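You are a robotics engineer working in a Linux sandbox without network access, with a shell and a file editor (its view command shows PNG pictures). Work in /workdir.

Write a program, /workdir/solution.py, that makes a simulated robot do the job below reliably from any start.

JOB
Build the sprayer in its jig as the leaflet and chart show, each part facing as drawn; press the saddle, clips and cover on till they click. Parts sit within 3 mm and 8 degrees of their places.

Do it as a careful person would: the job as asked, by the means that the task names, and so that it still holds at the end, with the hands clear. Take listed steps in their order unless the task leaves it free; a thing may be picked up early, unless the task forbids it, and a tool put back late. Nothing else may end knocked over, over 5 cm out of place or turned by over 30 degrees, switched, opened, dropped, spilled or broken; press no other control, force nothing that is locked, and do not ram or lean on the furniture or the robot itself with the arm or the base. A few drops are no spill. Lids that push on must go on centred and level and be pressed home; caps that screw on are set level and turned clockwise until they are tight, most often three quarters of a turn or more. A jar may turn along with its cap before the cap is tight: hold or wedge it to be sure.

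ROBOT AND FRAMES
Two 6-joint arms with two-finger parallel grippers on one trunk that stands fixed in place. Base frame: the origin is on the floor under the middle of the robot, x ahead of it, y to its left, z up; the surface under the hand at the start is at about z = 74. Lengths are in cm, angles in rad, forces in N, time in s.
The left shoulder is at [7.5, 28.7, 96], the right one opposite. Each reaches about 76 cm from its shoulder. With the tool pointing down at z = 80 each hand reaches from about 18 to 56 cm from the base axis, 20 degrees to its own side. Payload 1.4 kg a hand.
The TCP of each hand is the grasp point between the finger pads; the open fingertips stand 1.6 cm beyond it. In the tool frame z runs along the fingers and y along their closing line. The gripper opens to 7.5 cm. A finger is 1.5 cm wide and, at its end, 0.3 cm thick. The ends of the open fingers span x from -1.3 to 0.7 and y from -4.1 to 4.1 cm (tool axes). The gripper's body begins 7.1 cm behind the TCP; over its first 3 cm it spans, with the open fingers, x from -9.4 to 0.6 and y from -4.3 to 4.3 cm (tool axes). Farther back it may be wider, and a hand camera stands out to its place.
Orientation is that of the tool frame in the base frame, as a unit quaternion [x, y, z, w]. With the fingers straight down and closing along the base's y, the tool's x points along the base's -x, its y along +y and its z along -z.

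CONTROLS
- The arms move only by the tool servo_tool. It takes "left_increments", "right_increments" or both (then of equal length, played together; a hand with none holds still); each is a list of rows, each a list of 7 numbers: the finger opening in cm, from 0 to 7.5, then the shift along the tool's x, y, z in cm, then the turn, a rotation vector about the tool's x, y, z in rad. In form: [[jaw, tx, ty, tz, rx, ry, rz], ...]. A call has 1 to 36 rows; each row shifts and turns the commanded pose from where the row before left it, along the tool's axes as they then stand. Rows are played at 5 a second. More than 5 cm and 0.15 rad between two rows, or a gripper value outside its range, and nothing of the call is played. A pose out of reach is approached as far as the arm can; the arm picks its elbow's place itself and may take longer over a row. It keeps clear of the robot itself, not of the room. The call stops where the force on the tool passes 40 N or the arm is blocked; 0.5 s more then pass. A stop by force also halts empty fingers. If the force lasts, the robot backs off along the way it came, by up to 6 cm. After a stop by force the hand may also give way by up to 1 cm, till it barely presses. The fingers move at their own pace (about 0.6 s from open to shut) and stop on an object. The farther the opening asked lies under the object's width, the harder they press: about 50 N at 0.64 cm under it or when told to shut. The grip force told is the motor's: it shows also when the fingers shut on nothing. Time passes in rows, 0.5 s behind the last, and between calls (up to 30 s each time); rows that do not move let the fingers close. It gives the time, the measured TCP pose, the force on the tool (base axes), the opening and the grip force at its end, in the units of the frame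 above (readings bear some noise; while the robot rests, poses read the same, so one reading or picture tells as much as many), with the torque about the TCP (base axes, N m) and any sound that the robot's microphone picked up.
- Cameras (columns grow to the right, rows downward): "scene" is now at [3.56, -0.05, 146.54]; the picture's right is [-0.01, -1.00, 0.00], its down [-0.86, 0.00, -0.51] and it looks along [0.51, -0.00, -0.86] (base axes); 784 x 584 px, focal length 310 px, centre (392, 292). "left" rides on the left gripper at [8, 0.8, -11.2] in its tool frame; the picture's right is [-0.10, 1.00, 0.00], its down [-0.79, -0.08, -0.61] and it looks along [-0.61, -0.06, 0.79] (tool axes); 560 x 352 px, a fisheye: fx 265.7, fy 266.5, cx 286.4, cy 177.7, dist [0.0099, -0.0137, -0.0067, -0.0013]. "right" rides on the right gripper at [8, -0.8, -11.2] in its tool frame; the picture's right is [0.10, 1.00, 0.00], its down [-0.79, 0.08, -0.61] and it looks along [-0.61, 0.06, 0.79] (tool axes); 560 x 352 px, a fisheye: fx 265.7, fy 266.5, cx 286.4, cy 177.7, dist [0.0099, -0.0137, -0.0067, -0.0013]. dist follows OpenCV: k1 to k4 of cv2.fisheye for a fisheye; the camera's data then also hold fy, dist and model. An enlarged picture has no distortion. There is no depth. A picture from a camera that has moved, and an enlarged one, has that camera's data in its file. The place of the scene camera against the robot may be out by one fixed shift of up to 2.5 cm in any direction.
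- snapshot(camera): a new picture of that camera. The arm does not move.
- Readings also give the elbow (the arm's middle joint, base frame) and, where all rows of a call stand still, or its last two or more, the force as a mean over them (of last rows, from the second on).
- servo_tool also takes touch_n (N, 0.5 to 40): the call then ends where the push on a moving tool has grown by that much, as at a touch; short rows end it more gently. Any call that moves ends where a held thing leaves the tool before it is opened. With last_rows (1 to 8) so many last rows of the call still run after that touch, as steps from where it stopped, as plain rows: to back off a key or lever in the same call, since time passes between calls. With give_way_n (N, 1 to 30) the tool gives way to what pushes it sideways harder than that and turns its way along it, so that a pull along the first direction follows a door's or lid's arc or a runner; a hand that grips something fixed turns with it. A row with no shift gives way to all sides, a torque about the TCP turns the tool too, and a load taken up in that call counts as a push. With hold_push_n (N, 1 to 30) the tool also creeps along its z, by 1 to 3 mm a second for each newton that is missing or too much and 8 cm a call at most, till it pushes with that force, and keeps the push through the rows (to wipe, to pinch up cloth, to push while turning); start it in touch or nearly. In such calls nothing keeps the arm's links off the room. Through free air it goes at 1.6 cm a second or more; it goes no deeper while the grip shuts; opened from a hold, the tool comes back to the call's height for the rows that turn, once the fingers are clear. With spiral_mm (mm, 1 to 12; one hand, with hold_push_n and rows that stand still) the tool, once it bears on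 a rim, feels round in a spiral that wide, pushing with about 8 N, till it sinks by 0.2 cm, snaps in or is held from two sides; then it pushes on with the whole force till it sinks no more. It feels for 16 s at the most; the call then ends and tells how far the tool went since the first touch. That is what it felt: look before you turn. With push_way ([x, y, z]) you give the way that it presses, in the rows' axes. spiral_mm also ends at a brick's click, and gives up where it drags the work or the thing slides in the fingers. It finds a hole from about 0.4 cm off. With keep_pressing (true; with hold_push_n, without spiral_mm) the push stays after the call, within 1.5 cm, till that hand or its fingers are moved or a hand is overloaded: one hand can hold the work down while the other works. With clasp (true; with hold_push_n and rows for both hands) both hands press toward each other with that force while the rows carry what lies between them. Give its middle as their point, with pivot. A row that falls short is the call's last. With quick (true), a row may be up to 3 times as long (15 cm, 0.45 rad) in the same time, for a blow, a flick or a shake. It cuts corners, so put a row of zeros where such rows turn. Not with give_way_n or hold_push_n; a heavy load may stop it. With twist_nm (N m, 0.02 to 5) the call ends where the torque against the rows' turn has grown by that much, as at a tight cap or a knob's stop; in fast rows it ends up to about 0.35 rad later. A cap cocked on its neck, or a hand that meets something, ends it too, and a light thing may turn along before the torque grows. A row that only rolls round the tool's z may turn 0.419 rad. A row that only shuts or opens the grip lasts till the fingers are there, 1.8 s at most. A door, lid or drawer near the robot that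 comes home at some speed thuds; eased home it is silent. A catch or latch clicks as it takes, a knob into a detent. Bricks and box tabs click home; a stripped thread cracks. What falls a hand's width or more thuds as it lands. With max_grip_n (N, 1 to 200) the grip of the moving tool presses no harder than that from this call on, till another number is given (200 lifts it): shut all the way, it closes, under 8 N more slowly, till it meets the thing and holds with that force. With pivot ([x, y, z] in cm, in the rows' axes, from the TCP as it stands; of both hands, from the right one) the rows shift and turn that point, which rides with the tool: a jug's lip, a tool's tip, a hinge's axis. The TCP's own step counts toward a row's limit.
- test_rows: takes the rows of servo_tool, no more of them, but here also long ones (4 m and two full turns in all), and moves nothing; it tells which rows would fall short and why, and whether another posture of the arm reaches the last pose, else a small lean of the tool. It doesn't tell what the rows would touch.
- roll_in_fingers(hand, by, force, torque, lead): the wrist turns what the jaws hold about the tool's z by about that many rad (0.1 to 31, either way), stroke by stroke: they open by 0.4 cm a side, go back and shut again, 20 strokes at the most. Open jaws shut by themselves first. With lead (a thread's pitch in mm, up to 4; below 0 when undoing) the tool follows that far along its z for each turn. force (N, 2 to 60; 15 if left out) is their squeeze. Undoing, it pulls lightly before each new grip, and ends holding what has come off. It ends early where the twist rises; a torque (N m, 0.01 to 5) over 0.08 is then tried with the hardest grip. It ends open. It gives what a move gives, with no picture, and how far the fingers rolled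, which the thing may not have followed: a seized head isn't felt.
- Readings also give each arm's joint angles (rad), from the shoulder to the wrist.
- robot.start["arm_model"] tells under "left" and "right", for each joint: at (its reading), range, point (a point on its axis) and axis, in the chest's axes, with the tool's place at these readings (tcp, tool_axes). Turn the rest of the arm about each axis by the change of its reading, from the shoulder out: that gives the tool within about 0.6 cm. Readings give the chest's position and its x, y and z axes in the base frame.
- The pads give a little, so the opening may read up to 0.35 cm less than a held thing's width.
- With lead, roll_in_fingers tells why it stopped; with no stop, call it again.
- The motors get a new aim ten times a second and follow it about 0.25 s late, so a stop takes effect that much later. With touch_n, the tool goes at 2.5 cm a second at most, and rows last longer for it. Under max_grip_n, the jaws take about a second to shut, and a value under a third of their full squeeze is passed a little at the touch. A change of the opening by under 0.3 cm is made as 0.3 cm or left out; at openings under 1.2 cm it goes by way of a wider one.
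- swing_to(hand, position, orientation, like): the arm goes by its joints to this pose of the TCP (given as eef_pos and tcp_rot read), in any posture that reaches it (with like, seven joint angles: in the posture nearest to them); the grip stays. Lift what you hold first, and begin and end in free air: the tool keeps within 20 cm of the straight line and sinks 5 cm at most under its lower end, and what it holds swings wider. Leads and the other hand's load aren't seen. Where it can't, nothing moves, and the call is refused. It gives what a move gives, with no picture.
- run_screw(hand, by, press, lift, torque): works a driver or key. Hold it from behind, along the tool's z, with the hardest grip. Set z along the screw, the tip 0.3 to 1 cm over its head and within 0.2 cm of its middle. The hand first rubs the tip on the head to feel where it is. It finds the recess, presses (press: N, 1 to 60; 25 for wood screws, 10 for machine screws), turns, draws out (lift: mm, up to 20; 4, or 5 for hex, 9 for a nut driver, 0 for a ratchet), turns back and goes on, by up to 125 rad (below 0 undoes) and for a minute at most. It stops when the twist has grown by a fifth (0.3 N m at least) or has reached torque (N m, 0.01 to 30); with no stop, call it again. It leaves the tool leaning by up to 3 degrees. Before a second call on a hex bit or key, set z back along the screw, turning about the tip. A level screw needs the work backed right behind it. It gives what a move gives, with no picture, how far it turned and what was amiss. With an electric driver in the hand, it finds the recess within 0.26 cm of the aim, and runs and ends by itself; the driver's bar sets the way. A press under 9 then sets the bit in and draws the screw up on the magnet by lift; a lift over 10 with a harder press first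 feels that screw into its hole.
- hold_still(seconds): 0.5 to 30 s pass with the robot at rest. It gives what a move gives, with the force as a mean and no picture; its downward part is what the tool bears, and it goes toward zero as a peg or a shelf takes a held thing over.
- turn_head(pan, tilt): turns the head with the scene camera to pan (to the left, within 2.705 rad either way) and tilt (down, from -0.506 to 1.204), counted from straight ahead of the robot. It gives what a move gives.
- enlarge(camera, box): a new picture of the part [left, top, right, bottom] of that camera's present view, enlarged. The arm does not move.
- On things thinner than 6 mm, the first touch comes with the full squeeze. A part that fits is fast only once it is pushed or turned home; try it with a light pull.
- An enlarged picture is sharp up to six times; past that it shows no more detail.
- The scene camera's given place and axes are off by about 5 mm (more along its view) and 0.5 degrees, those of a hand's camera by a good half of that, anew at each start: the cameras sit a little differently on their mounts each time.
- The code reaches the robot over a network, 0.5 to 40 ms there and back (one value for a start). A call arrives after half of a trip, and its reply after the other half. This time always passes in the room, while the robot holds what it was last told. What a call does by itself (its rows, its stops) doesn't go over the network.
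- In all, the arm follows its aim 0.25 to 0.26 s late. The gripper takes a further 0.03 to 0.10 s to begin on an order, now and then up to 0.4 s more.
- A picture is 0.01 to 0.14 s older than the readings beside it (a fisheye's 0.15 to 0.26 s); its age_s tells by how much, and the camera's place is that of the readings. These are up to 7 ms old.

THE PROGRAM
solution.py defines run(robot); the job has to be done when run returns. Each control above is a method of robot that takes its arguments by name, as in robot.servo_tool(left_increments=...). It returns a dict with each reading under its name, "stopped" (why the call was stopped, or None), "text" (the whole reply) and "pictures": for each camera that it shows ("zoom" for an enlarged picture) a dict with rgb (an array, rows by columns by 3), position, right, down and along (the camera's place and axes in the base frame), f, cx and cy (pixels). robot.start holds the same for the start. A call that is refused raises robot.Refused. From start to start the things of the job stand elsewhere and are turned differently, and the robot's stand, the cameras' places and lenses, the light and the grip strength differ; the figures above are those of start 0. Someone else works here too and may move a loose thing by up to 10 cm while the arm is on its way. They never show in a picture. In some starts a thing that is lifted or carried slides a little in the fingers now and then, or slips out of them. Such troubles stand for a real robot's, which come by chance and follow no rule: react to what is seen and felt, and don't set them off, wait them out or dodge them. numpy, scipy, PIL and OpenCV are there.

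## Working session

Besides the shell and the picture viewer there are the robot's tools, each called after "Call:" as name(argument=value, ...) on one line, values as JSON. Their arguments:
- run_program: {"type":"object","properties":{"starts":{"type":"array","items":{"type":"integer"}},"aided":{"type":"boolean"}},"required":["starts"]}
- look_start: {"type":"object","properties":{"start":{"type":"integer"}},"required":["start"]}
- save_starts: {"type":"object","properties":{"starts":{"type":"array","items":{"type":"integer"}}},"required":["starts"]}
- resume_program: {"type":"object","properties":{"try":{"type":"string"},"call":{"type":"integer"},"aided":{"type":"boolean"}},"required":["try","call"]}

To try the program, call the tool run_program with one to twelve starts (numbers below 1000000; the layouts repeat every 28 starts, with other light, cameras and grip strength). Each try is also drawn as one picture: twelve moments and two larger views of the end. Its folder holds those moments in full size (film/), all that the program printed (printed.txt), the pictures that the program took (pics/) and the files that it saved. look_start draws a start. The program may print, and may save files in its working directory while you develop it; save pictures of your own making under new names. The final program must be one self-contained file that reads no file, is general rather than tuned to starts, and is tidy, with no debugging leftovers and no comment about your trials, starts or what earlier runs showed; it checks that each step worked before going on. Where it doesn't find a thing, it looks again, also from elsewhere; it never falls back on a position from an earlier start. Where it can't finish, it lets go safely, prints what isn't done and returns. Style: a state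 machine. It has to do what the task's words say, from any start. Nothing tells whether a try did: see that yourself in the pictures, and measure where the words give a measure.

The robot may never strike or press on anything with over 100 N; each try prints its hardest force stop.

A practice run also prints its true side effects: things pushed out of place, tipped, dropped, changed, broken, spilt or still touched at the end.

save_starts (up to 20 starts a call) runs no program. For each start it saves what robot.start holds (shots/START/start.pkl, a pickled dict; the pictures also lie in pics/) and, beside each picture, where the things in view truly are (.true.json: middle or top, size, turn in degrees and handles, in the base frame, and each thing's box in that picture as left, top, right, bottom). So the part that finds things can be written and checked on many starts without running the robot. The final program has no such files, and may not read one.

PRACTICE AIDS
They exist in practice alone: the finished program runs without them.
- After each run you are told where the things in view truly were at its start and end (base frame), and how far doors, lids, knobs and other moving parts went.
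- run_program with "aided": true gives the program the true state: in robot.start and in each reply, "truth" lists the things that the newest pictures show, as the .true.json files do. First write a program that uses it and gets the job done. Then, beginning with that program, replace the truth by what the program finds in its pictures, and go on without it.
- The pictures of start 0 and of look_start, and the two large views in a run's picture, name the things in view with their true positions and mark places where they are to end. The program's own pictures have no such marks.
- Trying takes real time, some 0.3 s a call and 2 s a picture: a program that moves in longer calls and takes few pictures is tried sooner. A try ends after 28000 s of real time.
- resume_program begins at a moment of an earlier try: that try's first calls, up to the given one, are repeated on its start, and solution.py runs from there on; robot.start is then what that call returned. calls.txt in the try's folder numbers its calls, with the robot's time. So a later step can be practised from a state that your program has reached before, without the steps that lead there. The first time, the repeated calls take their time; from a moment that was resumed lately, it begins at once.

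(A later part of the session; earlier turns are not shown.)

```bash
cd /workdir; cat src/h_plan.py
```

```text
# ---------------------------------------------------------------- ways to hold a part

Grips = namedtuple('Grips', 'T width cost')
TIP, WIDE_OPEN = FINGER[0, 0], 7.5
FINGER_CORNERS = np.array([(x, share * outer, z, share) for z, back, front, _, outer in FINGER[:4]
                           for x in (back, front) for share in (0, 1)])


def patch_points(patches):
    grids = [np.meshgrid(*(np.linspace(lo, hi, 1 + round((hi - lo) / 0.14)) for lo, hi in patch)) for patch in patches]
    return np.vstack([np.stack(grid, -1).reshape(-1, 2) for grid in grids])


@functools.cache
def skin_points(solid):
    """Points along all edges of a solid."""
    step = 0.5 if solid.radius > 8 else 0.25
    counts = 2 + (np.linalg.norm(solid.edges[:, 1] - solid.edges[:, 0], axis=1) / step).astype(int)
    points = np.vstack([np.linspace(a, b, n) for (a, b), n in zip(solid.edges, counts)])
    return points[np.unique(np.rint(1.5 * points / step), axis=0, return_index=True)[1]]


def under_finger(x, z, grow):
    """Whether points lie within a finger's outline, grown by so much."""
    return (z < TIP + grow) & (x < finger_at(z, 2) + grow) & (x > finger_at(z, 1) - 1.3 * grow)


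def finger_places(kind, face, own, weight, width):
    """Good places (x, z, cost) of the TCP on a face; all points are given along the tool's axes."""
    step = 0.8 if kind.large else 0.35
    sideways = np.arange(math.floor(face[:, 0].min() / step), face[:, 0].max() / step + 1.5) * step
    depths = np.arange(face[:, 2].min() + 0.26, min(face[:, 2].max() + 0.8, face[:, 2].min() + 5.5), 0.2) - TIP
    x0, z0 = (a.reshape(-1, 1) for a in np.meshgrid(sideways, depths))
    x, z = face[:, 0] - x0, face[:, 2] - z0
    touch, sure = under_finger(x, z, 0) & (z > -1), under_finger(x, z, -0.22) & (z > -1)
    count = np.maximum(touch.sum(1), 1)
    middle = touch @ face[:, ::2] / count[:, None]
    size = np.sqrt(np.maximum(touch @ (face[:, ::2] ** 2).sum(1) / count - (middle ** 2).sum(1), 1e-4))
    lever = np.linalg.norm(middle - weight[::2], axis=1)
    cost = (0.35 / size + 1.2 * (1 - sure.sum(1) / count) ** 2 + 0.25 * np.abs(middle[:, 1] - z0[:, 0] - 1.0)
            + (0.12 * (lever + abs(weight[1])) if kind.large else 0.5 * lever))
    cost += 0.6 * (width < 0.3) * np.maximum(0, 2.2 - x.max(1))
    rows = np.flatnonzero((sure.sum(1) > 1) & (size > 0.17))
    aside = np.abs(own[:, 1]) - width / 2
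    near = (aside > 0.03) & (aside < 3.2)
    x, z = own[near, 0] - x0[rows], own[near, 2] - z0[rows]
    rows = rows[~(under_finger(x, z, 0.28) & (aside[near] < finger_at(z, 4) + 0.55)).any(1)]
    rows = rows[np.argsort(cost[rows])]
    rows = rows[cost[rows] < cost[rows].min(initial=9) + 1.6]
    return [(x0[k, 0], z0[k, 0], cost[k]) for depth in depths for k in rows[z0[rows, 0] == depth][:4]]


@functools.cache
def grips_of(kind):
    """Tool poses in the part's frame that hold it, their widths, and a cost that is low for firm ones."""
    found = []
    for pad, flip, pitch in itertools.product(kind.pads, (1, -1), np.arange(48) * np.pi / 24):
        u, v = np.delete(np.eye(3), pad.axis, 0)
        y, z = flip * np.eye(3)[pad.axis], math.cos(pitch) * u + math.sin(pitch) * v
        if kind.large and z[2] > -0.6:
            continue
        rot, width = np.c_[np.cross(y, z), y, z], pad.span[1] - pad.span[0]
        centre = np.eye(3)[pad.axis] * sum(pad.span) / 2
        points = patch_points(pad.patches) @ [u, v] + centre, skin_points(kind.body), kind.weight_at
        by_edges = kind.thin and width > 1
        for x, depth, cost in finger_places(kind, *((p - centre) @ rot for p in points), width):
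            found.append((pose(rot, centre + rot @ (x, 0, depth)), width, cost + 2.5 * by_edges))
    return Grips(*map(np.array, zip(*found)))


def finger_cloud(width, spare, points=FINGER_POINTS):
    """Points over the room that both fingers need to open from a width by so much a side."""
    y = width / 2 + points[:, 1] + spare * points[:, 3]
    return np.vstack([np.c_[points[:, 0], way * y, points[:, 2]] for way in (-1, 1)])


def crowding(relief, points, levels):
    """For each set of points: infinite where the first margin isn't kept, else a cost for the others."""
    cost = np.where(relief.sunk(points, levels[0][0]) > -levels[0][1], np.inf, 0)
    rows = np.flatnonzero(cost == 0)
    for margin, weight in levels[1:]:
        cost[rows] += weight * np.clip(relief.sunk(points[rows], margin) / margin + 1, 0, 1)
    return cost


def in_chunks(rows):
    return np.array_split(rows, 1 + len(rows) // 1000)


def posture_cost(side, tools, relief):
    """How awkward tool poses are for an arm: its reach, its joints' ends, its camera's view, room for its body."""
    q, slack = inverse(side, tools)
    margin = np.minimum(q - JOINT_LO, JOINT_HI - (0, 0, 0, 0.12, 0, 0) - q).min(-1)
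    camera_height = tools[:, 2, :3] @ camera_mount(side)[:3, 3]
    cost = (np.where((slack > 0.7) & (margin > 0.09), 0, np.inf) + 0.25 * np.maximum(0, 3.0 - slack) ** 2
            + 12 * np.maximum(0, 0.35 - margin) ** 2 + 1.5 * (1 + tools[:, 2, 2]) + 3 * tools[:, 2, 1] ** 2
            + 0.2 * np.maximum(0, 6.5 - camera_height) + 0.06 * np.maximum(0, -side * tools[:, 1, 3] - 8))
    for rows in in_chunks(np.flatnonzero(np.isfinite(cost))):
        cost[rows] += crowding(relief, apply(tools[rows], BODY_POINTS[side]), [(0.5, 0.4), (1.5, 1.2)])
    return cost


def finger_cost(tools, widths, spare, relief, points=FINGER_POINTS):
    """How crowded the fingers are in these tool poses."""
    cost = np.zeros(len(tools))
    for width in np.unique(widths):
        rows = np.flatnonzero(widths == width)
        cost[rows] = crowding(relief, apply(tools[rows], finger_cloud(width, spare, FINGER_CORNERS[:8])), [(0, 0.05)])
        for chunk in in_chunks(rows[cost[rows] == 0]):
            cloud = apply(tools[chunk], finger_cloud(width, spare, points))
            cost[chunk] = crowding(relief, cloud, [(0, 0.05), (0.2, 2.0), (0.5, 0.6)])
    return cost


# ---------------------------------------------------------------- planning a part's way to its seat

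Move = namedtuple('Move', 'side grip width target stop cost rough', defaults=[False])
ARMS = (1, -1)
PICK_SPARE, RELEASE_SPARE = 0.4, 0.22
REGRIP_COST, GOOD_ENOUGH = 3.0, 7.0
LEAN = 10 * DEG


def least(values, groups, count):
    """The least of the values in each numbered group, along the last axis."""
    out = np.full(values.shape[:-1] + (count,), np.inf)
    for row, source in zip(out.reshape(-1, count), values.reshape(len(out.reshape(-1, count)), -1)):
        np.minimum.at(row, groups, source)
    return out


class Place:
    """Poses of a part that would all do, each at an extra cost, and the wanted grips that come from above."""

    def __init__(self, kind, poses, extras=0.0, wanted=True):
        grips, ups = grips_of(kind), poses[:, 2, :3].T
        fit = (grips.T[:, :3, 2] @ ups < -0.55) & (np.abs(grips.T[:, :3, 1] @ ups) < 0.72)
        self.grip, self.variant = np.nonzero(fit & np.reshape(wanted, (-1, 1)))
        self.poses, self.count = poses, len(grips.T)
        self.tools, self.widths = poses[self.variant] @ grips.T[self.grip], grips.width[self.grip]
        self.entries = np.tile(np.broadcast_to(extras, len(poses))[self.variant], (2, 1))

    def rate(self, relief, spare):
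        """The cost of holding the part here, by arm and grip."""
        self.entries += [posture_cost(side, self.tools, relief) for side in ARMS]
        rows = np.flatnonzero(np.isfinite(self.entries).any(0))
        self.entries[:, rows] += finger_cost(self.tools[rows], self.widths[rows], spare, relief)
        return least(self.entries, self.grip, self.count)

    def pose_for(self, arm, grip):
        rows = np.flatnonzero(self.grip == grip)
        return self.poses[self.variant[rows[self.entries[arm, rows].argmin()]]]


class Stand(Place):
    """A way to lie on a level surface, to be tried quickly at many stations; like grips are tried as one."""

    def __init__(self, kind, poses, extras, spare):
        super().__init__(kind, poses, extras)
        self.extras = extras
        room = finger_cost(shifted(self.tools, TABLE_Z * EZ), self.widths, spare, Relief(), FINGER_CORNERS)
        rows = np.flatnonzero(np.isfinite(room))
        self.grip, self.own = self.grip[rows], self.entries[0, rows] + room[rows]
        looks = np.rint(np.c_[self.tools[rows, :3, 1] * 9, self.tools[rows, :3, 2] * 12, self.tools[rows, :2, 3] / 3])
        _, first, self.group = np.unique(looks, axis=0, return_index=True, return_inverse=True)
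        self.tools, self.group = self.tools[rows[first]], self.group.ravel()
        self.variant = self.widths = self.entries = None

    def postures(self, arm, groups, stations, relief):
        tools = (stations[:, None] @ self.tools[groups]).reshape(-1, 4, 4)
        return posture_cost(ARMS[arm], tools, relief).reshape(len(stations), len(groups))

    def by_station(self, grip_costs, stations, relief):
        """The least cost at each station, given what each arm and grip costs elsewhere."""
        best = np.full(len(stations), np.inf)
        for arm, costs in enumerate(least(self.own + grip_costs[:, self.grip], self.group, len(self.tools))):
            groups = np.flatnonzero(np.isfinite(costs))
            groups = groups[np.argsort(costs[groups])[:200]]
            best = np.minimum(best, (self.postures(arm, groups, stations, relief) + costs[groups]).min(1, initial=np.inf))
        return best

    def by_grip(self, station_costs, stations, relief):
        """The least cost of each arm and grip, given what each station costs afterwards."""
        rows = np.argsort(station_costs)[:80]
        groups = np.arange(len(self.tools))
        costs = np.array([(self.postures(arm, groups, stations[rows], relief) + station_costs[rows, None]).min(0, initial=np.inf)
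                          for arm in (0, 1)])
        return least(self.own + costs[:, self.group], self.grip, self.count)


@functools.lru_cache(2)
def stands_of(kind):
    """For each steady way to lie: how the part may be put down so, and how taken up."""
    stands = []
    for lie in kind.lies:
        rest = kind.lying(lie)
        corners, weight = apply(rest, kind.solid.corners), apply(rest, kind.weight_at)
        foot = cv2.convexHull(corners[corners[:, 2] < 0.03, :2].astype(np.float32))
        footing = cv2.pointPolygonTest(foot, tuple(weight[:2].tolist()), True) / weight[2]
        rolls = kind.round_axis is not None and abs(lie[2, kind.round_axis]) < 0.5
        if footing > 0.25 or rolls or kind.large:
            leans = [np.eye(3)] + [spin(axis, way * 0.2) for axis in (0, 1) for way in (-1, 1)
                                   if footing > 0.5 and kind.round_axis is None and not kind.large]
            put = np.concatenate([kind.lying(lean @ lie) @ kind.twins for lean in leans])
            extras = np.repeat([0.0] + [1.2] * (len(leans) - 1), len(kind.twins)) + 1.0 * (footing < 0.4 and not rolls)
            stands.append((Stand(kind, put, extras, PICK_SPARE), Stand(kind, rest @ kind.twins, 0.0, PICK_SPARE)))
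    return [(put, take) for put, take in stands if len(put.tools) and len(take.tools)]


def stations_for(kind, bench, relief, parking):
    """Frames on free level spots, turned every way; for parking, away from the jig."""
    step = 4.0 if kind.large else 1.0
    spots = np.stack(np.meshgrid(np.arange(24, 62, step), np.arange(-50, 50, step), TABLE_Z), -1).reshape(-1, 3)
    turns = pose(rz(np.arange(24) * np.pi / 12))
    if kind.large:
        stations = (pose(at=spots)[:, None] @ turns).reshape(-1, 4, 4)
        feet = apply(stations, skin_points(kind.solid)[::12])
        free = (relief.under(feet, 1.5).max(1) < TABLE_Z + 0.1) & (bench.on_table(feet).min(1) > 1)
        return stations[free][::1 + free.sum() // 400]
    radius = round(kind.reach + 1.2, 1)
    spots[:, 2] = relief.under(spots, radius)
    free = (spots[:, 2] - relief.under(spots, -radius) < 0.1) & (spots[:, 2] < TABLE_Z + 1.1)
    free &= bench.on_table(spots) > radius + 1.5
    if parking:
        free &= (np.abs(apply(inv(bench.jig), spots)[:, :2]) > (11.3 + radius, 13.1 + radius)).any(1)
    spots = spots[free]
    merit = (sum(2.0 * (relief.under(spots, radius + more) < spots[:, 2] + 1.1) for more in (1.5, 3.0))
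             - 0.12 * np.abs(spots[:, 0] - 38) - 0.04 * np.abs(spots[:, 1]))
    chosen = []
    for spot in spots[np.argsort(-merit)]:
        if len(chosen) < 10 and all(norm(spot - other) > 8 for other in chosen):
            chosen.append(spot)
    return (pose(at=np.reshape(chosen, (-1, 1, 3))) @ turns).reshape(-1, 4, 4)


def seat_place(part, bench):
    """Where the hand may let go of a part: in its seat, or a little above it."""
    kind, seat = part.kind, bench.seat(part)
    rises = [kind.entry] if kind.snaps and not kind.large else [0.0] if kind.large else [0.0, 0.15, 0.3]
    rises += [0.45, 0.6] * (kind is JET)
    poses = np.concatenate([shifted(seat, rise * EZ) @ kind.twins for rise in rises])
    return Place(kind, poses, np.repeat(5 * (np.array(rises) - rises[0]), len(kind.twins)))


def leaning_poses(kind, jig):
    """Poses in which a board leans with one end on a block of the jig, facing either way."""
    poses, height = [], kind.body.hi[2]
    for (_, face, way, span), facing in itertools.product(BLOCKS[:2], (0, np.pi)):
        gap = 0.1 + (min(BLOCK_HEIGHT, 2 * height) - height) * LEAN
        rot = rx(way * LEAN) @ rz(facing + np.pi / 2 * (kind is CHARGER))
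        poses.append(jig @ pose(rot, (span[0] + 0.8 - kind.body.hi.max(), face + way * (BLOCK_THICKNESS + gap), height)))
    return poses


def plan_move(part, bench, start, before=(), aside=False):
    """The next move of a part toward its seat, by way of free spots if need be; None if there is none.

    start is what it costs to take the part, by arm and grip. With aside, the part is not seated by this move.
    With before, these parts are to be built in first, and the part only gets out of their way.
    """
    kind, grips = part.kind, grips_of(part.kind)
    now = bench.relief([part])
    later = bench.relief([part, *before], before) if before else now
    if not np.isfinite(start).any():
        return None

    def cheapest(place, costs, stop):
        arm, grip = np.unravel_index((start + costs).argmin(), start.shape)
        total = start[arm, grip] + costs[arm, grip]
        if np.isfinite(total):
            return [Move(ARMS[arm], grips.T[grip], grips.width[grip], place.pose_for(arm, grip), stop, total)]
        return []

    seat = seat_place(part, bench)
    onward = direct = seat.rate(later, RELEASE_SPARE) + 3.0 * (kind.thin & (grips.width > 1))
    moves = [] if before or aside else cheapest(seat, onward, 'seat')
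    if moves and moves[0].cost < GOOD_ENOUGH:
        return moves[0]
    for T in leaning_poses(kind, bench.jig) if kind.thin and not before else ():
        block = Place(kind, T[None])
        holding = block.rate(now, PICK_SPARE)
        costs = holding + (holding + grips.cost + direct).min() + REGRIP_COST
        moves += cheapest(block, costs, 'block')
        onward = np.minimum(onward, costs)
    both = bench.relief([part], before) if before else now
    stations = stations_for(kind, bench, both, bool(before))
    for _ in range(3 if len(stations) else 0):
        onward = onward + grips.cost + REGRIP_COST
        ahead = [(put, take, take.by_station(onward, stations, later)) for put, take in stands_of(kind)]
        ahead = [entry for entry in ahead if np.isfinite(entry[2]).any()]
        trials = []
        for put, take, rest in ahead:
            rows = np.flatnonzero(np.isfinite(rest))
            totals = put.by_station(start, stations[rows], now) + rest[rows]
            trials += [(total, stations[k], put, take) for total, k in zip(totals, rows) if np.isfinite(total)]
        tried = []
        for total, station, put, take in sorted(trials, key=lambda trial: trial[0]):
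            if len(tried) > 11 or total > min([move.cost for move in moves], default=np.inf) - 0.3:
                break
            if sum(norm(station[:3, 3] - other[:3, 3]) < 1 for other in tried) < 3:
                tried.append(station)
                leaving = Place(kind, station @ take.poses, wanted=np.isfinite(onward).any(0))
                arriving = Place(kind, station @ put.poses, put.extras, np.isfinite(start).any(0))
                rest = (leaving.rate(later, PICK_SPARE) + onward).min()
                moves += cheapest(arriving, arriving.rate(now, PICK_SPARE) + rest, 'table')
        if moves or not ahead:
            break
        onward = np.min([put.by_grip(rest, stations, later) for put, _, rest in ahead], 0)
    return min(moves, key=lambda move: move.cost, default=None)


def unlike(A, B):
    """How far poses are from others, with a radian counted as 2 cm."""
    change = inv(A) @ B
    angle = np.arccos(np.clip((np.trace(change[..., :3, :3], axis1=-2, axis2=-1) - 1) / 2, -1, 1))
    return np.linalg.norm(change[..., :3, 3], axis=-1) + 2 * angle


def grip_gaps(kind, grip):
    """How unlike this grip each known one is, for each twin of the part."""
    return unlike(grips_of(kind).T, (kind.twins @ grip)[:, None])


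def pick_costs(part, relief):
    """The ways to take a loose part where it lies, and their cost by arm and grip."""
    source = Place(part.kind, part.T @ part.kind.twins)
    return source, source.rate(relief, PICK_SPARE) + grips_of(part.kind).cost


def must_move_early(part, bench, before):
    """Whether a part lies where the shell is to go, or will be hard to get at once those before it are built in."""
    room = Relief([(SHELL.solid, bench.seat(bench.shell))])
    if (room.under(apply(part.T, part.solid.corners), 2.5) > TABLE_Z + 0.1).any():
        return True
    if room.under(part.T[:3, 3], 16) < TABLE_Z + 0.1:
        return False
    later = pick_costs(part, bench.relief([part, *before], before))[1].min()
    return later > 5 and later >= pick_costs(part, bench.relief([part]))[1].min() + 1.5


def plan_fetch(part, bench, before):
    """A move that takes a part across its middle, however it is turned, and sets it down on a free spot."""
    kind, relief = part.kind, bench.relief([part])
    corners = apply(part.T, kind.body.corners)
    foot = np.r_[part.middle()[:2], corners[:, 2].min()]
    heights = np.arange(0.1, max(0.15, np.ptp(corners[:, 2]) - 0.5), 0.15)
    yaw, tilt, height = (a.ravel() for a in np.meshgrid(np.arange(48) * np.pi / 24, np.arange(-21, 58, 3) * DEG, heights))
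    rots = rz(yaw) @ ry(-tilt) @ DOWN
    tips = rots @ (FINGER[0, 1], 0, TIP)
    tips[:, 2] = np.minimum(tips[:, 2], rots[:, 2] @ (FINGER[0, 2], 0, TIP))
    spans = (corners - foot) @ rots[:, :, 1].T
    widths = np.round(np.ptp(spans, axis=0) + 0.2, 1)
    tools = pose(rots, foot + height[:, None] * EZ - tips + rots[:, :, 1] * (spans.max(0) + spans.min(0))[:, None] / 2)
    axis = np.abs(part.T[2, :3]).argmin() if kind.round_axis is None else kind.round_axis
    skew = np.arcsin(np.abs(rots[:, :, 1] @ part.T[:3, axis]).clip(0, 1))
    own = (8 * np.minimum(skew, np.pi / 2 - skew) ** 2 + 1.5 * height + np.where(widths < WIDE_OPEN - 0.3, 0, np.inf)
           + finger_cost(tools, widths, PICK_SPARE, relief))
    stations = stations_for(kind, bench, bench.relief([part], before), True)
    targets, moves = stations @ shifted(part.T, -foot), []
    for side in ARMS if len(stations) else ():
        costs = own + posture_cost(side, tools, relief)
        for other, grip in part.failures:
            costs += 2.0 * (other == side) * np.clip(1.5 - unlike(tools, part.T @ grip), 0, 1)
        for k in np.argsort(costs)[:min(12, np.isfinite(costs).sum())]:
            grip = inv(part.T) @ tools[k]
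            there = (posture_cost(side, targets @ grip, relief) + np.linspace(0, 2, len(targets))
                     + finger_cost(targets @ grip, widths[[k] * len(targets)], PICK_SPARE, relief))
            moves.append(Move(side, grip, widths[k], targets[there.argmin()], 'table', costs[k] + there.min(), True))
    return min((move for move in moves if np.isfinite(move.cost)), key=lambda move: move.cost, default=None)


def plan_pick(part, bench, before):
    """The pose in which a loose part is taken and its next move; grips like those that failed are avoided."""
    kind, grips = part.kind, grips_of(part.kind)
    source, start = pick_costs(part, bench.relief([part]))
    for side, grip in part.failures:
        start[ARMS.index(side)] += 2.0 * np.clip(1.5 - grip_gaps(kind, grip).min(0), 0, 1)
    move = plan_move(part, bench, start, before)
    if move is None:
        return part.T, None if kind.large else plan_fetch(part, bench, before)
    return source.pose_for(ARMS.index(move.side), np.abs(grips.T - move.grip).sum((1, 2)).argmin()), move


def plan_put_down(part, bench, side, grip):
    """A move that lays aside a part that is already held, and the twin of the part that it is meant for."""
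    gaps = grip_gaps(part.kind, grip)
    start = np.full((2, gaps.shape[1]), np.inf)
    start[ARMS.index(side)] = np.where(gaps.min(0) < gaps.min() + 0.6, 10 * gaps.min(0), np.inf)
    move = plan_move(part, bench, start, aside=True)
    return move and part.kind.nearest_twin(inv(grip), inv(move.grip)), move


# ---------------------------------------------------------------- postures for looking and pressing

def tool_turns(side, point):
    """Many ways to turn a hand that works at a point, with its fingers more or less down."""
    heading = math.atan2(*(point - shoulder(side))[1::-1])
    tilt, roll, yaw = (a.ravel() * DEG for a in np.meshgrid(np.arange(-30, 61, 5), (-20, 0, 20), np.arange(-105, 106, 15)))
    return rz(heading) @ ry(-tilt) @ rx(roll) @ rz(yaw) @ DOWN


def plan_view(point, relief, distance, sides, earlier=(), facing=np.zeros(3)):
    """An arm and a pose from which its camera looks freely down at a point.

    The line of sight is unlike the earlier ones, and shows a face that has the normal facing.
    """
    options = []
    for side in sides:
        rots, mount = tool_turns(side, point), camera_mount(side)
        rays = rots @ mount[:3, :3] @ unit((0, -0.2, 1))
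        eyes = point - distance * rays
        tools = pose(rots, eyes - rots @ mount[:3, 3])
        line = point - rays[:, None] * np.arange(1.5, 9, 0.3)[:, None]
        cost = posture_cost(side, tools, relief) + 5 * rays[:, 2] + 4 * np.clip(relief.sunk(line, 0.3) + 0.5, 0, 1.5)
        cost += crowding(relief, apply(tools, finger_cloud(4, 0, FINGER_CORNERS)), [(1.2, 1.5)])
        cost += sum(7 * np.clip(1 - np.linalg.norm(rays - ray, axis=1) / 0.9, 0, 1) for ray in earlier)
        cost -= 6 * np.minimum(np.abs(rays @ facing), 0.6)
        options.append((cost.min() + 1.5 * (side != sides[0]), side, tools[cost.argmin()]))
    cost, side, tool = min(options, key=lambda option: option[0])
    return (side, tool) if np.isfinite(cost) else None


def plan_press(point, relief):
    """An arm and a pose in which its shut fingertips stand on a point and pressing twists its wrist least."""
    options, tips = [], finger_cloud(0, 0, FINGER_CORNERS[:4])
    for side in ARMS:
        rots = tool_turns(side, point)
        corners = tips @ np.swapaxes(rots, 1, 2)
        bearing = np.exp(-(corners[..., 2:] - corners[..., 2:].min(1, keepdims=True)) / 0.08)
        offsets = (corners * bearing).sum(1) / bearing.sum(1)
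        offsets[:, 2] = corners[..., 2].min(1)
        tools = pose(rots, point - offsets)
        _, joints, axes = chain(side, inverse(side, tools)[0])
        levers = np.linalg.norm(np.cross(axes, point - joints)[:, 3:, 2], axis=1)
        cost = posture_cost(side, tools, relief) + 0.25 * levers + finger_cost(shifted(tools, 0.3 * EZ), 0 * levers, 0, relief)
        options.append((cost.min(), side, tools[cost.argmin()]))
    cost, side, tool = min(options, key=lambda option: option[0])
    return (side, tool) if np.isfinite(cost) else None
```

```bash
cd /workdir; cat src/f_finder.py src/g_bench.py
```

```text
# ---------------------------------------------------------------- height maps

class Relief:
    """The height of some things over a grid in the base frame."""
    CELL = 0.1
    LOW, HIGH = np.array([10.0, -80.0]), np.array([95.0, 80.0])

    def __init__(self, things=()):
        self.height = np.full(np.round((self.HIGH - self.LOW) / self.CELL).astype(int), TABLE_Z, np.float32)
        self.grown = {}
        for solid, T in things:
            for piece in solid.pieces:
                self.add(piece, T)

    def add(self, piece, T):
        corners = apply(T, piece.corners)
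        low, high = self.cells(corners.min(0)), self.cells(corners.max(0)) + 1
        x, y = ((np.arange(low[i], high[i]) * self.CELL + self.LOW[i]).astype(np.float32) for i in (0, 1))
        normals = piece.normals @ T[:3, :3].T
        top, bottom = corners[:, 2].max(), -1e3
        for (a, b, c), d in zip(normals.tolist(), (piece.offsets + normals @ T[:3, 3] + 0.02).tolist()):
            level = (d - a * x[:, None] - b * y) / (c if abs(c) > 1e-3 else math.copysign(1e-3, c))
            top, bottom = (top, np.maximum(bottom, level)) if math.copysign(1, c) < 0 else (np.minimum(top, level), bottom)
        patch = self.height[low[0]:high[0], low[1]:high[1]]
        np.maximum(patch, np.where(top >= bottom, top, 0), out=patch)

    def cells(self, points):
        index = np.rint((points[..., :2] - self.LOW) / self.CELL).astype(int)
        return np.clip(index, 0, np.array(self.height.shape) - 1)

    def under(self, points, margin=0.0):
        """The greatest height within a margin of each point; the least, for a margin below zero."""
        if margin and margin not in self.grown:
            side = 2 * round(abs(margin) / self.CELL) + 1
            shape = cv2.getStructuringElement(cv2.MORPH_ELLIPSE if side < 16 else cv2.MORPH_RECT, (side, side))
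            self.grown[margin] = (cv2.dilate if margin > 0 else cv2.erode)(self.height, shape)
        index = self.cells(points)
        return self.grown.get(margin, self.height)[index[..., 0], index[..., 1]]

    def sunk(self, points, margin=0.0):
        """How deep the deepest of each set of points lies under the surface."""
        return (self.under(points, margin) - points[..., 2]).max(-1)


# ---------------------------------------------------------------- finding the large things

class Plan:
    """A view redrawn as a map of the table's top."""
    CELL = 0.4

    def __init__(self, view, level=TABLE_Z + 0.8):
        self.x, self.y = (np.arange(Relief.LOW[i], Relief.HIGH[i], self.CELL) for i in (0, 1))
        self.view, self.level = view, level
        points = np.stack([*np.meshgrid(self.x, self.y, indexing='ij'), np.full((len(self.x), len(self.y)), level)], -1)
        small = view.whole(5.5)
        pixels = small.project(points)
        self.seen = small.shows(pixels, 0)
        self.colours = small.colours(pixels)
        u, v = chroma(self.colours)
        self.table = self.seen & (likeness(self.colours, PAINT['table']) > 0.3) & (v > 0.12)
        self.plain = (self.seen & (np.hypot(u, v) < 0.22) & (self.colours.mean(2) > 0.16)).astype(np.float32)

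    def cells(self, points):
        return (points[..., :2] - Relief.LOW) / self.CELL

    def cover(self, mask, solid, T, value=1):
        """Paints what a thing hides of the map."""
        for piece in solid.pieces:
            flat = self.cells(self.view.on_level(self.view.project(apply(T, piece.corners)), self.level))
            cv2.fillConvexPoly(mask, cv2.convexHull(np.rint(flat[:, ::-1] * 8).astype(np.int32)), value, shift=3)
        return mask

    def guesses(self, solid, z, yaws, taken, count):
        """The poses, best first, in which a solid's outline fits a plain patch that is not yet taken."""
        half = math.ceil(np.linalg.norm(solid.corners[:, :2], axis=1).max() / self.CELL) + 5
        evidence = np.where(taken, 0, np.where(self.table, -1, self.plain)).astype(np.float32)
        body = np.where(taken, -1, evidence).astype(np.float32)
        upright = np.zeros((2 * half + 1, 2 * half + 1), np.float32)
        for piece in solid.pieces:
            flat = np.rint((piece.corners[:, 1::-1] / self.CELL + half) * 8).astype(np.int32)
            cv2.fillConvexPoly(upright, cv2.convexHull(flat), 1, shift=3)
        found = []
        for yaw in yaws:
            inside = cv2.warpAffine(upright, cv2.getRotationMatrix2D((half, half), yaw / DEG, 1), upright.shape)
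            border = cv2.dilate(inside, np.ones((7, 7))) - inside
            score = (cv2.filter2D(body, -1, inside / inside.sum()) - cv2.filter2D(evidence, -1, border / border.sum()))
            for _ in range(2):
                i, j = np.unravel_index(score.argmax(), score.shape)
                found.append((score[i, j], pose(rz(yaw), (self.x[i], self.y[j], z))))
                score[max(0, i - 20):i + 20, max(0, j - 20):j + 20] = -9
        chosen = []
        for score, T in sorted(found, key=lambda f: -f[0]):
            if score > 0.6 and all(norm(T[:3, 3] - S[:3, 3]) > 4 or T[:3, 0] @ S[:3, 0] < 0.95 for S in chosen):
                chosen.append(T)
        return chosen[:count]

    def find(self, solid, z, yaws, taken, others, info):
        """Fits, best first, of a large thing that lies on the table."""
        fits = []
        for T in self.guesses(solid, z, yaws, taken, 4):
            view = self.view.around(apply(T, solid.middle), solid.radius + 3)
            view.others = others
            rough = fit_pose(solid, T, [view], info, reach=0.8, search=2.5, most=350)
            fits.append(fit_pose(solid, rough.T, [view], info, reach=0.3, mean=T, most=500))
        return sorted(fits, key=lambda fit: -fit.score)


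# ---------------------------------------------------------------- finding the small parts

def spots(view, paint, where):
    """The places, clearest first, at which a view of about 10 pixels a cm shows a patch of this paint."""
    mask = (likeness(view.smooth(0.8), paint) > 0.55).astype(np.float32)
    share = cv2.GaussianBlur(mask, (0, 0), 4.5) + 0.2 * cv2.GaussianBlur(mask, (0, 0), 12)
    rows, columns = np.nonzero((share > 0.2) & (share == cv2.dilate(share, np.ones((15, 15)))))
    order = np.argsort(-share[rows, columns])
    points = view.on_level(np.c_[columns, rows][order], TABLE_Z + 1.3)
    return points[where(points)]


class Patch:
    """A small picture of a place, and how much better than the background each paint explains it."""

    def __init__(self, kind, view, point, span=2.0):
        self.kind, self.solid = kind, kind.solid
        self.view = view = view.around(point, span * kind.reach + 0.3, 88)
        self.rays = view.rays(view.pixels())
        _, behind, _ = cast(view.others, view.T[:3, 3], self.rays.reshape(-1, 3))
        behind, colours = behind.reshape(88, 88), view.smooth(0.4)
        explained = np.zeros((88, 88), np.float32)
        for paint in np.unique(behind):
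            explained[behind == paint] = likeness(colours[behind == paint], paint)
        self.likes = {paint: likeness(colours, paint).astype(np.float32)
                      for paint in set(self.solid.paints) - {PAINT['any']}}
        self.gains = {paint: np.log((0.08 + like) / (0.08 + 0.8 * explained)) for paint, like in self.likes.items()}
        self.spare = self.likes[kind.paint] * (1 - explained)

    def paints(self, T, rays):
        return cast([(self.solid, T)], self.view.T[:3, 3], rays.reshape(-1, 3))[1].reshape(rays.shape[:2])

    def slide(self, T):
        """The evidence for a pose when it is shifted to where it fits best, and the shifted pose."""
        middle = self.view.on_level(np.full(2, 43.5), T[2, 3])
        paints = self.paints(pose(T[:3, :3], middle), self.rays[22:66, 22:66])
        score = sum(cv2.matchTemplate(gain, (paints == paint).astype(np.float32), cv2.TM_CCORR)
                    for paint, gain in self.gains.items())
        row, column = np.unravel_index(score.argmax(), score.shape)
        return score[row, column], pose(T[:3, :3], self.view.on_level(np.array([column, row]) + 21.5, T[2, 3]))

    def judge(self, T):
        """The evidence for a pose, and from 0 to 1 how well the colours fit with none left over round it."""
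        paints = self.paints(T, self.rays)
        masks = {paint: paints == paint for paint in self.likes if (paints == paint).any()}
        if not masks:
            return 0.0, 0.0
        inside = (paints > 0).astype(np.uint8)
        border = cv2.dilate(inside, np.ones((13, 13))) > cv2.dilate(inside, np.ones((3, 3)))
        share = np.average([self.likes[paint][mask].mean() for paint, mask in masks.items()],
                           weights=[mask.sum() ** 0.7 for mask in masks.values()])
        return (sum(self.gains[paint][mask].sum() for paint, mask in masks.items()),
                share * max(0.0, 1 - 1.5 * self.spare[border].mean()))

    def likely_poses(self, ground, count):
        """The best few poses that differ clearly, each leaned as far as that helps."""
        floor = ground.under(self.view.on_level(np.full(2, 43.5), TABLE_Z + 1.5))
        trials = [self.slide(shifted(T, floor * EZ)) for T in self.kind.ways_to_lie()]
        trials.sort(key=lambda trial: -trial[0] * (1 + 0.04 * (trial[1][2, 2] > 0.7)))
        chosen = []
        for score, T in trials:
            if len(chosen) < count and score > max(30, 0.65 * trials[0][0]):
                if all(self.kind.apart(T, other)[1] > 0.7 for _, other in chosen):
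                    chosen.append((score, T))
        for score, T in chosen:
            yield T
            leaned = T
            for angle in (0.35, 0.2, 0.2):
                turned = [self.slide(pose(turn(way * angle * axis) @ leaned[:3, :3], T[:3, 3]))
                          for axis in np.eye(3) for way in (-1, 1)]
                score, leaned = max(turned + [(score, leaned)], key=lambda trial: trial[0])
            if self.kind.levelled(leaned)[1] > 0.1:
                yield leaned


def settled(solid, T, eye, ground):
    """The pose moved along the line of sight till the solid rests on the ground."""
    ray = unit(T[:3, 3] - eye)
    for _ in range(3):
        T = shifted(T, ray * ground.sunk(apply(T, solid.corners), -0.4) / ray[2])
    return T


Sighting = namedtuple('Sighting', 'quality T')
FLIPS = pose([np.eye(3), rz(np.pi), rx(np.pi), ry(np.pi)])


def resting_fit(kind, T, view, ground, height_error, search=0.0):
    """The part's pose near T, lying flat unless it clearly leans, and how well its edges fit."""
    solid, eye = kind.solid, view.T[:3, 3]
    T = settled(solid, T, eye, ground)
    free = fit_pose(solid, T, [view], spread((0.6, 0.6, 0.2 + height_error), 0.2), 0.35, search=search, most=300)
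    T, lean = kind.levelled(free.T)
    if lean > 0.3:
        return free
    flat = fit_pose(solid, settled(solid, T, eye, ground), [view],
                    spread((0.4, 0.4, height_error), (0.006, 0.006, 0.2)), 0.2, most=300)
    return flat if flat.score > free.score - 0.07 or lean < 0.06 else free


def sight(kind, view, point, ground, height_error, expected=None):
    """The best explanation of what lies at a point as a part of this kind; in doubt it lies upright."""
    close = view.around(point, 2 * kind.reach + 1)
    fits = [] if expected is None else [resting_fit(kind, expected, close, ground, height_error, 0.8)]
    fits += [resting_fit(kind, T, close, ground, height_error) for T in Patch(kind, view, point).likely_poses(ground, 3)]
    if not fits:
        return Sighting(0.0, None)
    best = max(fits, key=lambda fit: fit.score)
    fits += [best._replace(T=best.T @ flip) for flip in FLIPS[1:] if kind.thin]
    patch = Patch(kind, view, best.T[:3, 3], 1.3)
    rated = []
    for fit in fits:
        evidence, agreement = patch.judge(fit.T)
        bias = (1 + 0.04 * (fit.T[2, 2] > 0.7)) * (1 - 0.03 * (kind.levelled(fit.T)[1] > 0.1))
        bias *= 1 + 0.08 * (expected is not None and kind.apart(fit.T, expected)[1] < 0.3)
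        rated.append((max(evidence, 0) * (0.6 + 0.4 * fit.score) * bias, Sighting(fit.score * agreement, fit.T)))
    return max(rated, key=lambda entry: entry[0])[1]


def find_parts(kinds, view, ground, where, known):
    """The best sighting for each of these kinds, no two in one place; None where there is none."""
    sightings, small = [], view.whole(10.5)
    for kind in dict.fromkeys(kinds):
        points = spots(small, kind.paint, where)[:40]
        ranked = sorted(((Patch(kind, view, point).spare[32:56, 32:56].mean(), point) for point in points),
                        key=lambda entry: -entry[0])
        tried = []
        for spare, point in ranked:
            if spare > 0.02 and len(tried) < 7 and all(norm(point - p) > 0.6 * kind.solid.radius for p in tried):
                tried.append(point)
                sightings.append((kind, sight(kind, view, point, ground, 0.05)))
    found, taken = [None] * len(kinds), list(known)
    for kind, (quality, T) in sorted(sightings, key=lambda s: -s[1].quality):
        free = [i for i, other in enumerate(kinds) if other is kind and found[i] is None]
        if free and quality > 0.15 and not any(overlap(kind.solid, T, *other) for other in taken):
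            found[free[0]] = Sighting(quality, T)
            taken.append((kind.solid, T))
    return found


def overlap(a, A, b, B):
    """Whether two small solids would be in one place."""
    def inside(solid, T, other, S):
        points = apply(inv(S) @ T, np.vstack([solid.middles, (solid.corners + solid.middle) / 2]))
        return (((points > other.lo - 0.1) & (points < other.hi + 0.1)).all(1)).mean() > 0.25
    return inside(a, A, b, B) or inside(b, B, a, A)


# ---------------------------------------------------------------- what is believed of the bench

ROBOT_FRONT, ROBOT_PLATE_Z = 19.5, 91.0


class Part:
    """One part of the sprayer: where it is, if that is known, and whether it is built in."""

    def __init__(self, name, kind):
        self.name, self.kind, self.solid = name, kind, kind.solid
        self.T, self.last_seen, self.measured = None, None, False
        self.built, self.clicked, self.stays = False, False, False
        self.failures = []

    def middle(self):
        return apply(self.T, self.solid.middle)

    def lose(self):
        self.T, self.last_seen, self.measured = None, self.last_seen if self.T is None else self.middle(), False


class Bench:
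    """The jig, the kitting boards, the parts, and what stands behind them."""

    def __init__(self):
        self.parts = [Part(name, kind) for name, kind in LEAFLET]
        self.shell = self.parts[0]
        self.jig, self.boards = None, {}
        self.scene_camera = None
        self.top, self.walls = None, Relief().height
        self.walls[:round((ROBOT_FRONT - Relief.LOW[0]) / Relief.CELL)] = ROBOT_PLATE_Z

    def seat(self, part):
        """The pose that a part has when it is built in."""
        shell = self.shell.T if self.shell.built else self.jig @ pose(at=SHELL_IN_JIG)
        return shell @ pose(at=SEATS.get(part.name, (0, 0, 0)))

    def things(self, but=()):
        return ([(JIG, self.jig)] * (self.jig is not None) + [(KITTING_BOARDS[side], T) for side, T in self.boards.items()]
                + [(p.solid, p.T) for p in self.parts if p.T is not None and p not in but])

    def backdrop(self, but=()):
        return [(TABLE, pose())] + self.things(but)

    def relief(self, but=(), built=()):
        """The height of everything, with some parts left out and some as if they were built in."""
        relief = Relief(self.things(but) + [(p.solid, self.seat(p)) for p in built])
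        np.maximum(relief.height, self.walls, out=relief.height)
        return relief

    def ground(self):
        """What a small part can come to lie on."""
        plates = [(Solid(KITTING_BOARDS[side].pieces[:1]), T) for side, T in self.boards.items()]
        return Relief([(JIG, self.jig)] + plates + [(p.solid, p.T) for p in self.parts
                                                    if p.T is not None and (p.kind.large or p.built)])

    def on_table(self, points):
        """How far inside the table's free top each point lies."""
        index = np.rint((points[..., :2] - Relief.LOW) / Plan.CELL).astype(int)
        index = np.clip(index, 0, np.array(self.top.shape) - 1)
        return self.top[index[..., 0], index[..., 1]]

    def find_jig(self, view):
        """Finds the jig in the scene camera's view and takes it as the measure of level and height."""
        plan = Plan(view)
        fits = plan.find(JIG, TABLE_Z + PLATE, np.arange(-30, 31, 5) * DEG, np.zeros(plan.table.shape, bool),
                         [(TABLE, pose())], spread((2, 2, 1.5), (0.01, 0.01, 0.06)))
        if not fits or fits[0].score < 0.4:
            return False
        seen = fits[0].T
        jig = moved(seen, np.r_[0, 0, 0, rotvec(aligning(seen[:3, 2], EZ))], view.T[:3, 3])
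        self.jig = shifted(jig, EZ * (TABLE_Z + PLATE - jig[2, 3]))
        self.scene_camera = inv(seen) @ view.T
        return True

    def find_large(self, view):
        """Finds the loose large things and the free part of the table's top."""
        plan = Plan(view)
        self.boards = {}
        loose = [p for p in self.parts if p.kind.large and not p.built]
        for part in loose:
            part.T = None
        taken = plan.cover(np.zeros(plan.table.shape, np.uint8), JIG, self.jig)
        for which in loose[::-1] + list(KITTING_BOARDS):
            solid = which.solid if which in loose else KITTING_BOARDS[which]
            fits = plan.find(solid, TABLE_Z - solid.lo[2], np.arange(0, 360, 6) * DEG, taken,
                             self.backdrop(), spread((1.5, 1.5, 0.3), (0.03, 0.03, 0.06)))
            if fits and fits[0].score > 0.55:
                T = settled(solid, fits[0].T, view.T[:3, 3], Relief())
                plan.cover(taken, solid, T)
                if which in loose:
                    which.T = T
                else:
                    self.boards[which] = fit_pose(solid, pose(aligning(T[:3, 2], EZ) @ T[:3, :3], (*T[:2, 3], TABLE_Z + 0.8)),
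                                                  [view.around(T[:3, 3], 16)], spread((1, 1, 0.01), (1e-3, 1e-3, 0.03))).T
        if self.top is None:
            self.outline(plan.table | (taken > 0), plan)

    def outline(self, free, plan):
        """Takes the free top from a map of it; what borders on it at the back is kept clear of."""
        free = cv2.morphologyEx(free.astype(np.uint8), cv2.MORPH_CLOSE, np.ones((5, 5)))
        free = cv2.morphologyEx(free, cv2.MORPH_OPEN, np.ones((7, 7)))
        edge = max(cv2.findContours(free, cv2.RETR_EXTERNAL, cv2.CHAIN_APPROX_SIMPLE)[0], key=cv2.contourArea)
        free = cv2.drawContours(np.zeros_like(free), [edge], -1, 1, cv2.FILLED)
        free = cv2.morphologyEx(free, cv2.MORPH_CLOSE, np.ones((17, 17)))
        self.top = cv2.distanceTransform(free, cv2.DIST_L2, 3) * plan.CELL
        behind = cv2.distanceTransform(1 - free, cv2.DIST_L2, 3) * plan.CELL * (plan.x[:, None] > 55)
        walls = (TABLE_Z + np.minimum(4 * behind, 30)).astype(np.float32)
        self.walls = np.maximum(self.walls, cv2.resize(walls, self.walls.shape[::-1]))

    def find_small(self, view, parts):
        """Looks for these small parts in a view; those that it doesn't show are left unknown."""
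        view.others = self.backdrop()
        kinds = [part.kind for part in parts]
        known = [(p.solid, p.T) for p in self.parts if p.T is not None and not p.kind.large]
        for part, seen in zip(parts, find_parts(kinds, view, self.ground(), lambda p: self.on_table(p) > 0, known)):
            part.T = seen and seen.T

    def survey(self, view):
        """Finds the loose things in the scene camera's view; parts that are still where they were are kept."""
        view.T = self.jig @ self.scene_camera
        self.find_large(view)
        small = [p for p in self.parts if not p.kind.large and not p.built and not p.measured]
        for part in small:
            if part.T is not None:
                close = view.around(part.T[:3, 3], 2 * part.kind.reach + 1)
                close.others = self.backdrop([part])
                if fit_pose(part.solid, part.T, [close], spread(0.4, 0.03), 0.3, search=0.8, most=300).score < 0.5:
                    part.lose()
        self.find_small(view, [part for part in small if part.T is None])

    def in_shell(self, part):
        """Whether a part lies in or on the shell in the jig."""
        if part is self.shell or not self.shell.built:
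            return False
        return Relief([(SHELL.solid, self.shell.T)]).under(part.T[:3, 3], 0.2) > TABLE_Z and part.T[2, 3] > TABLE_Z + 2.5
```

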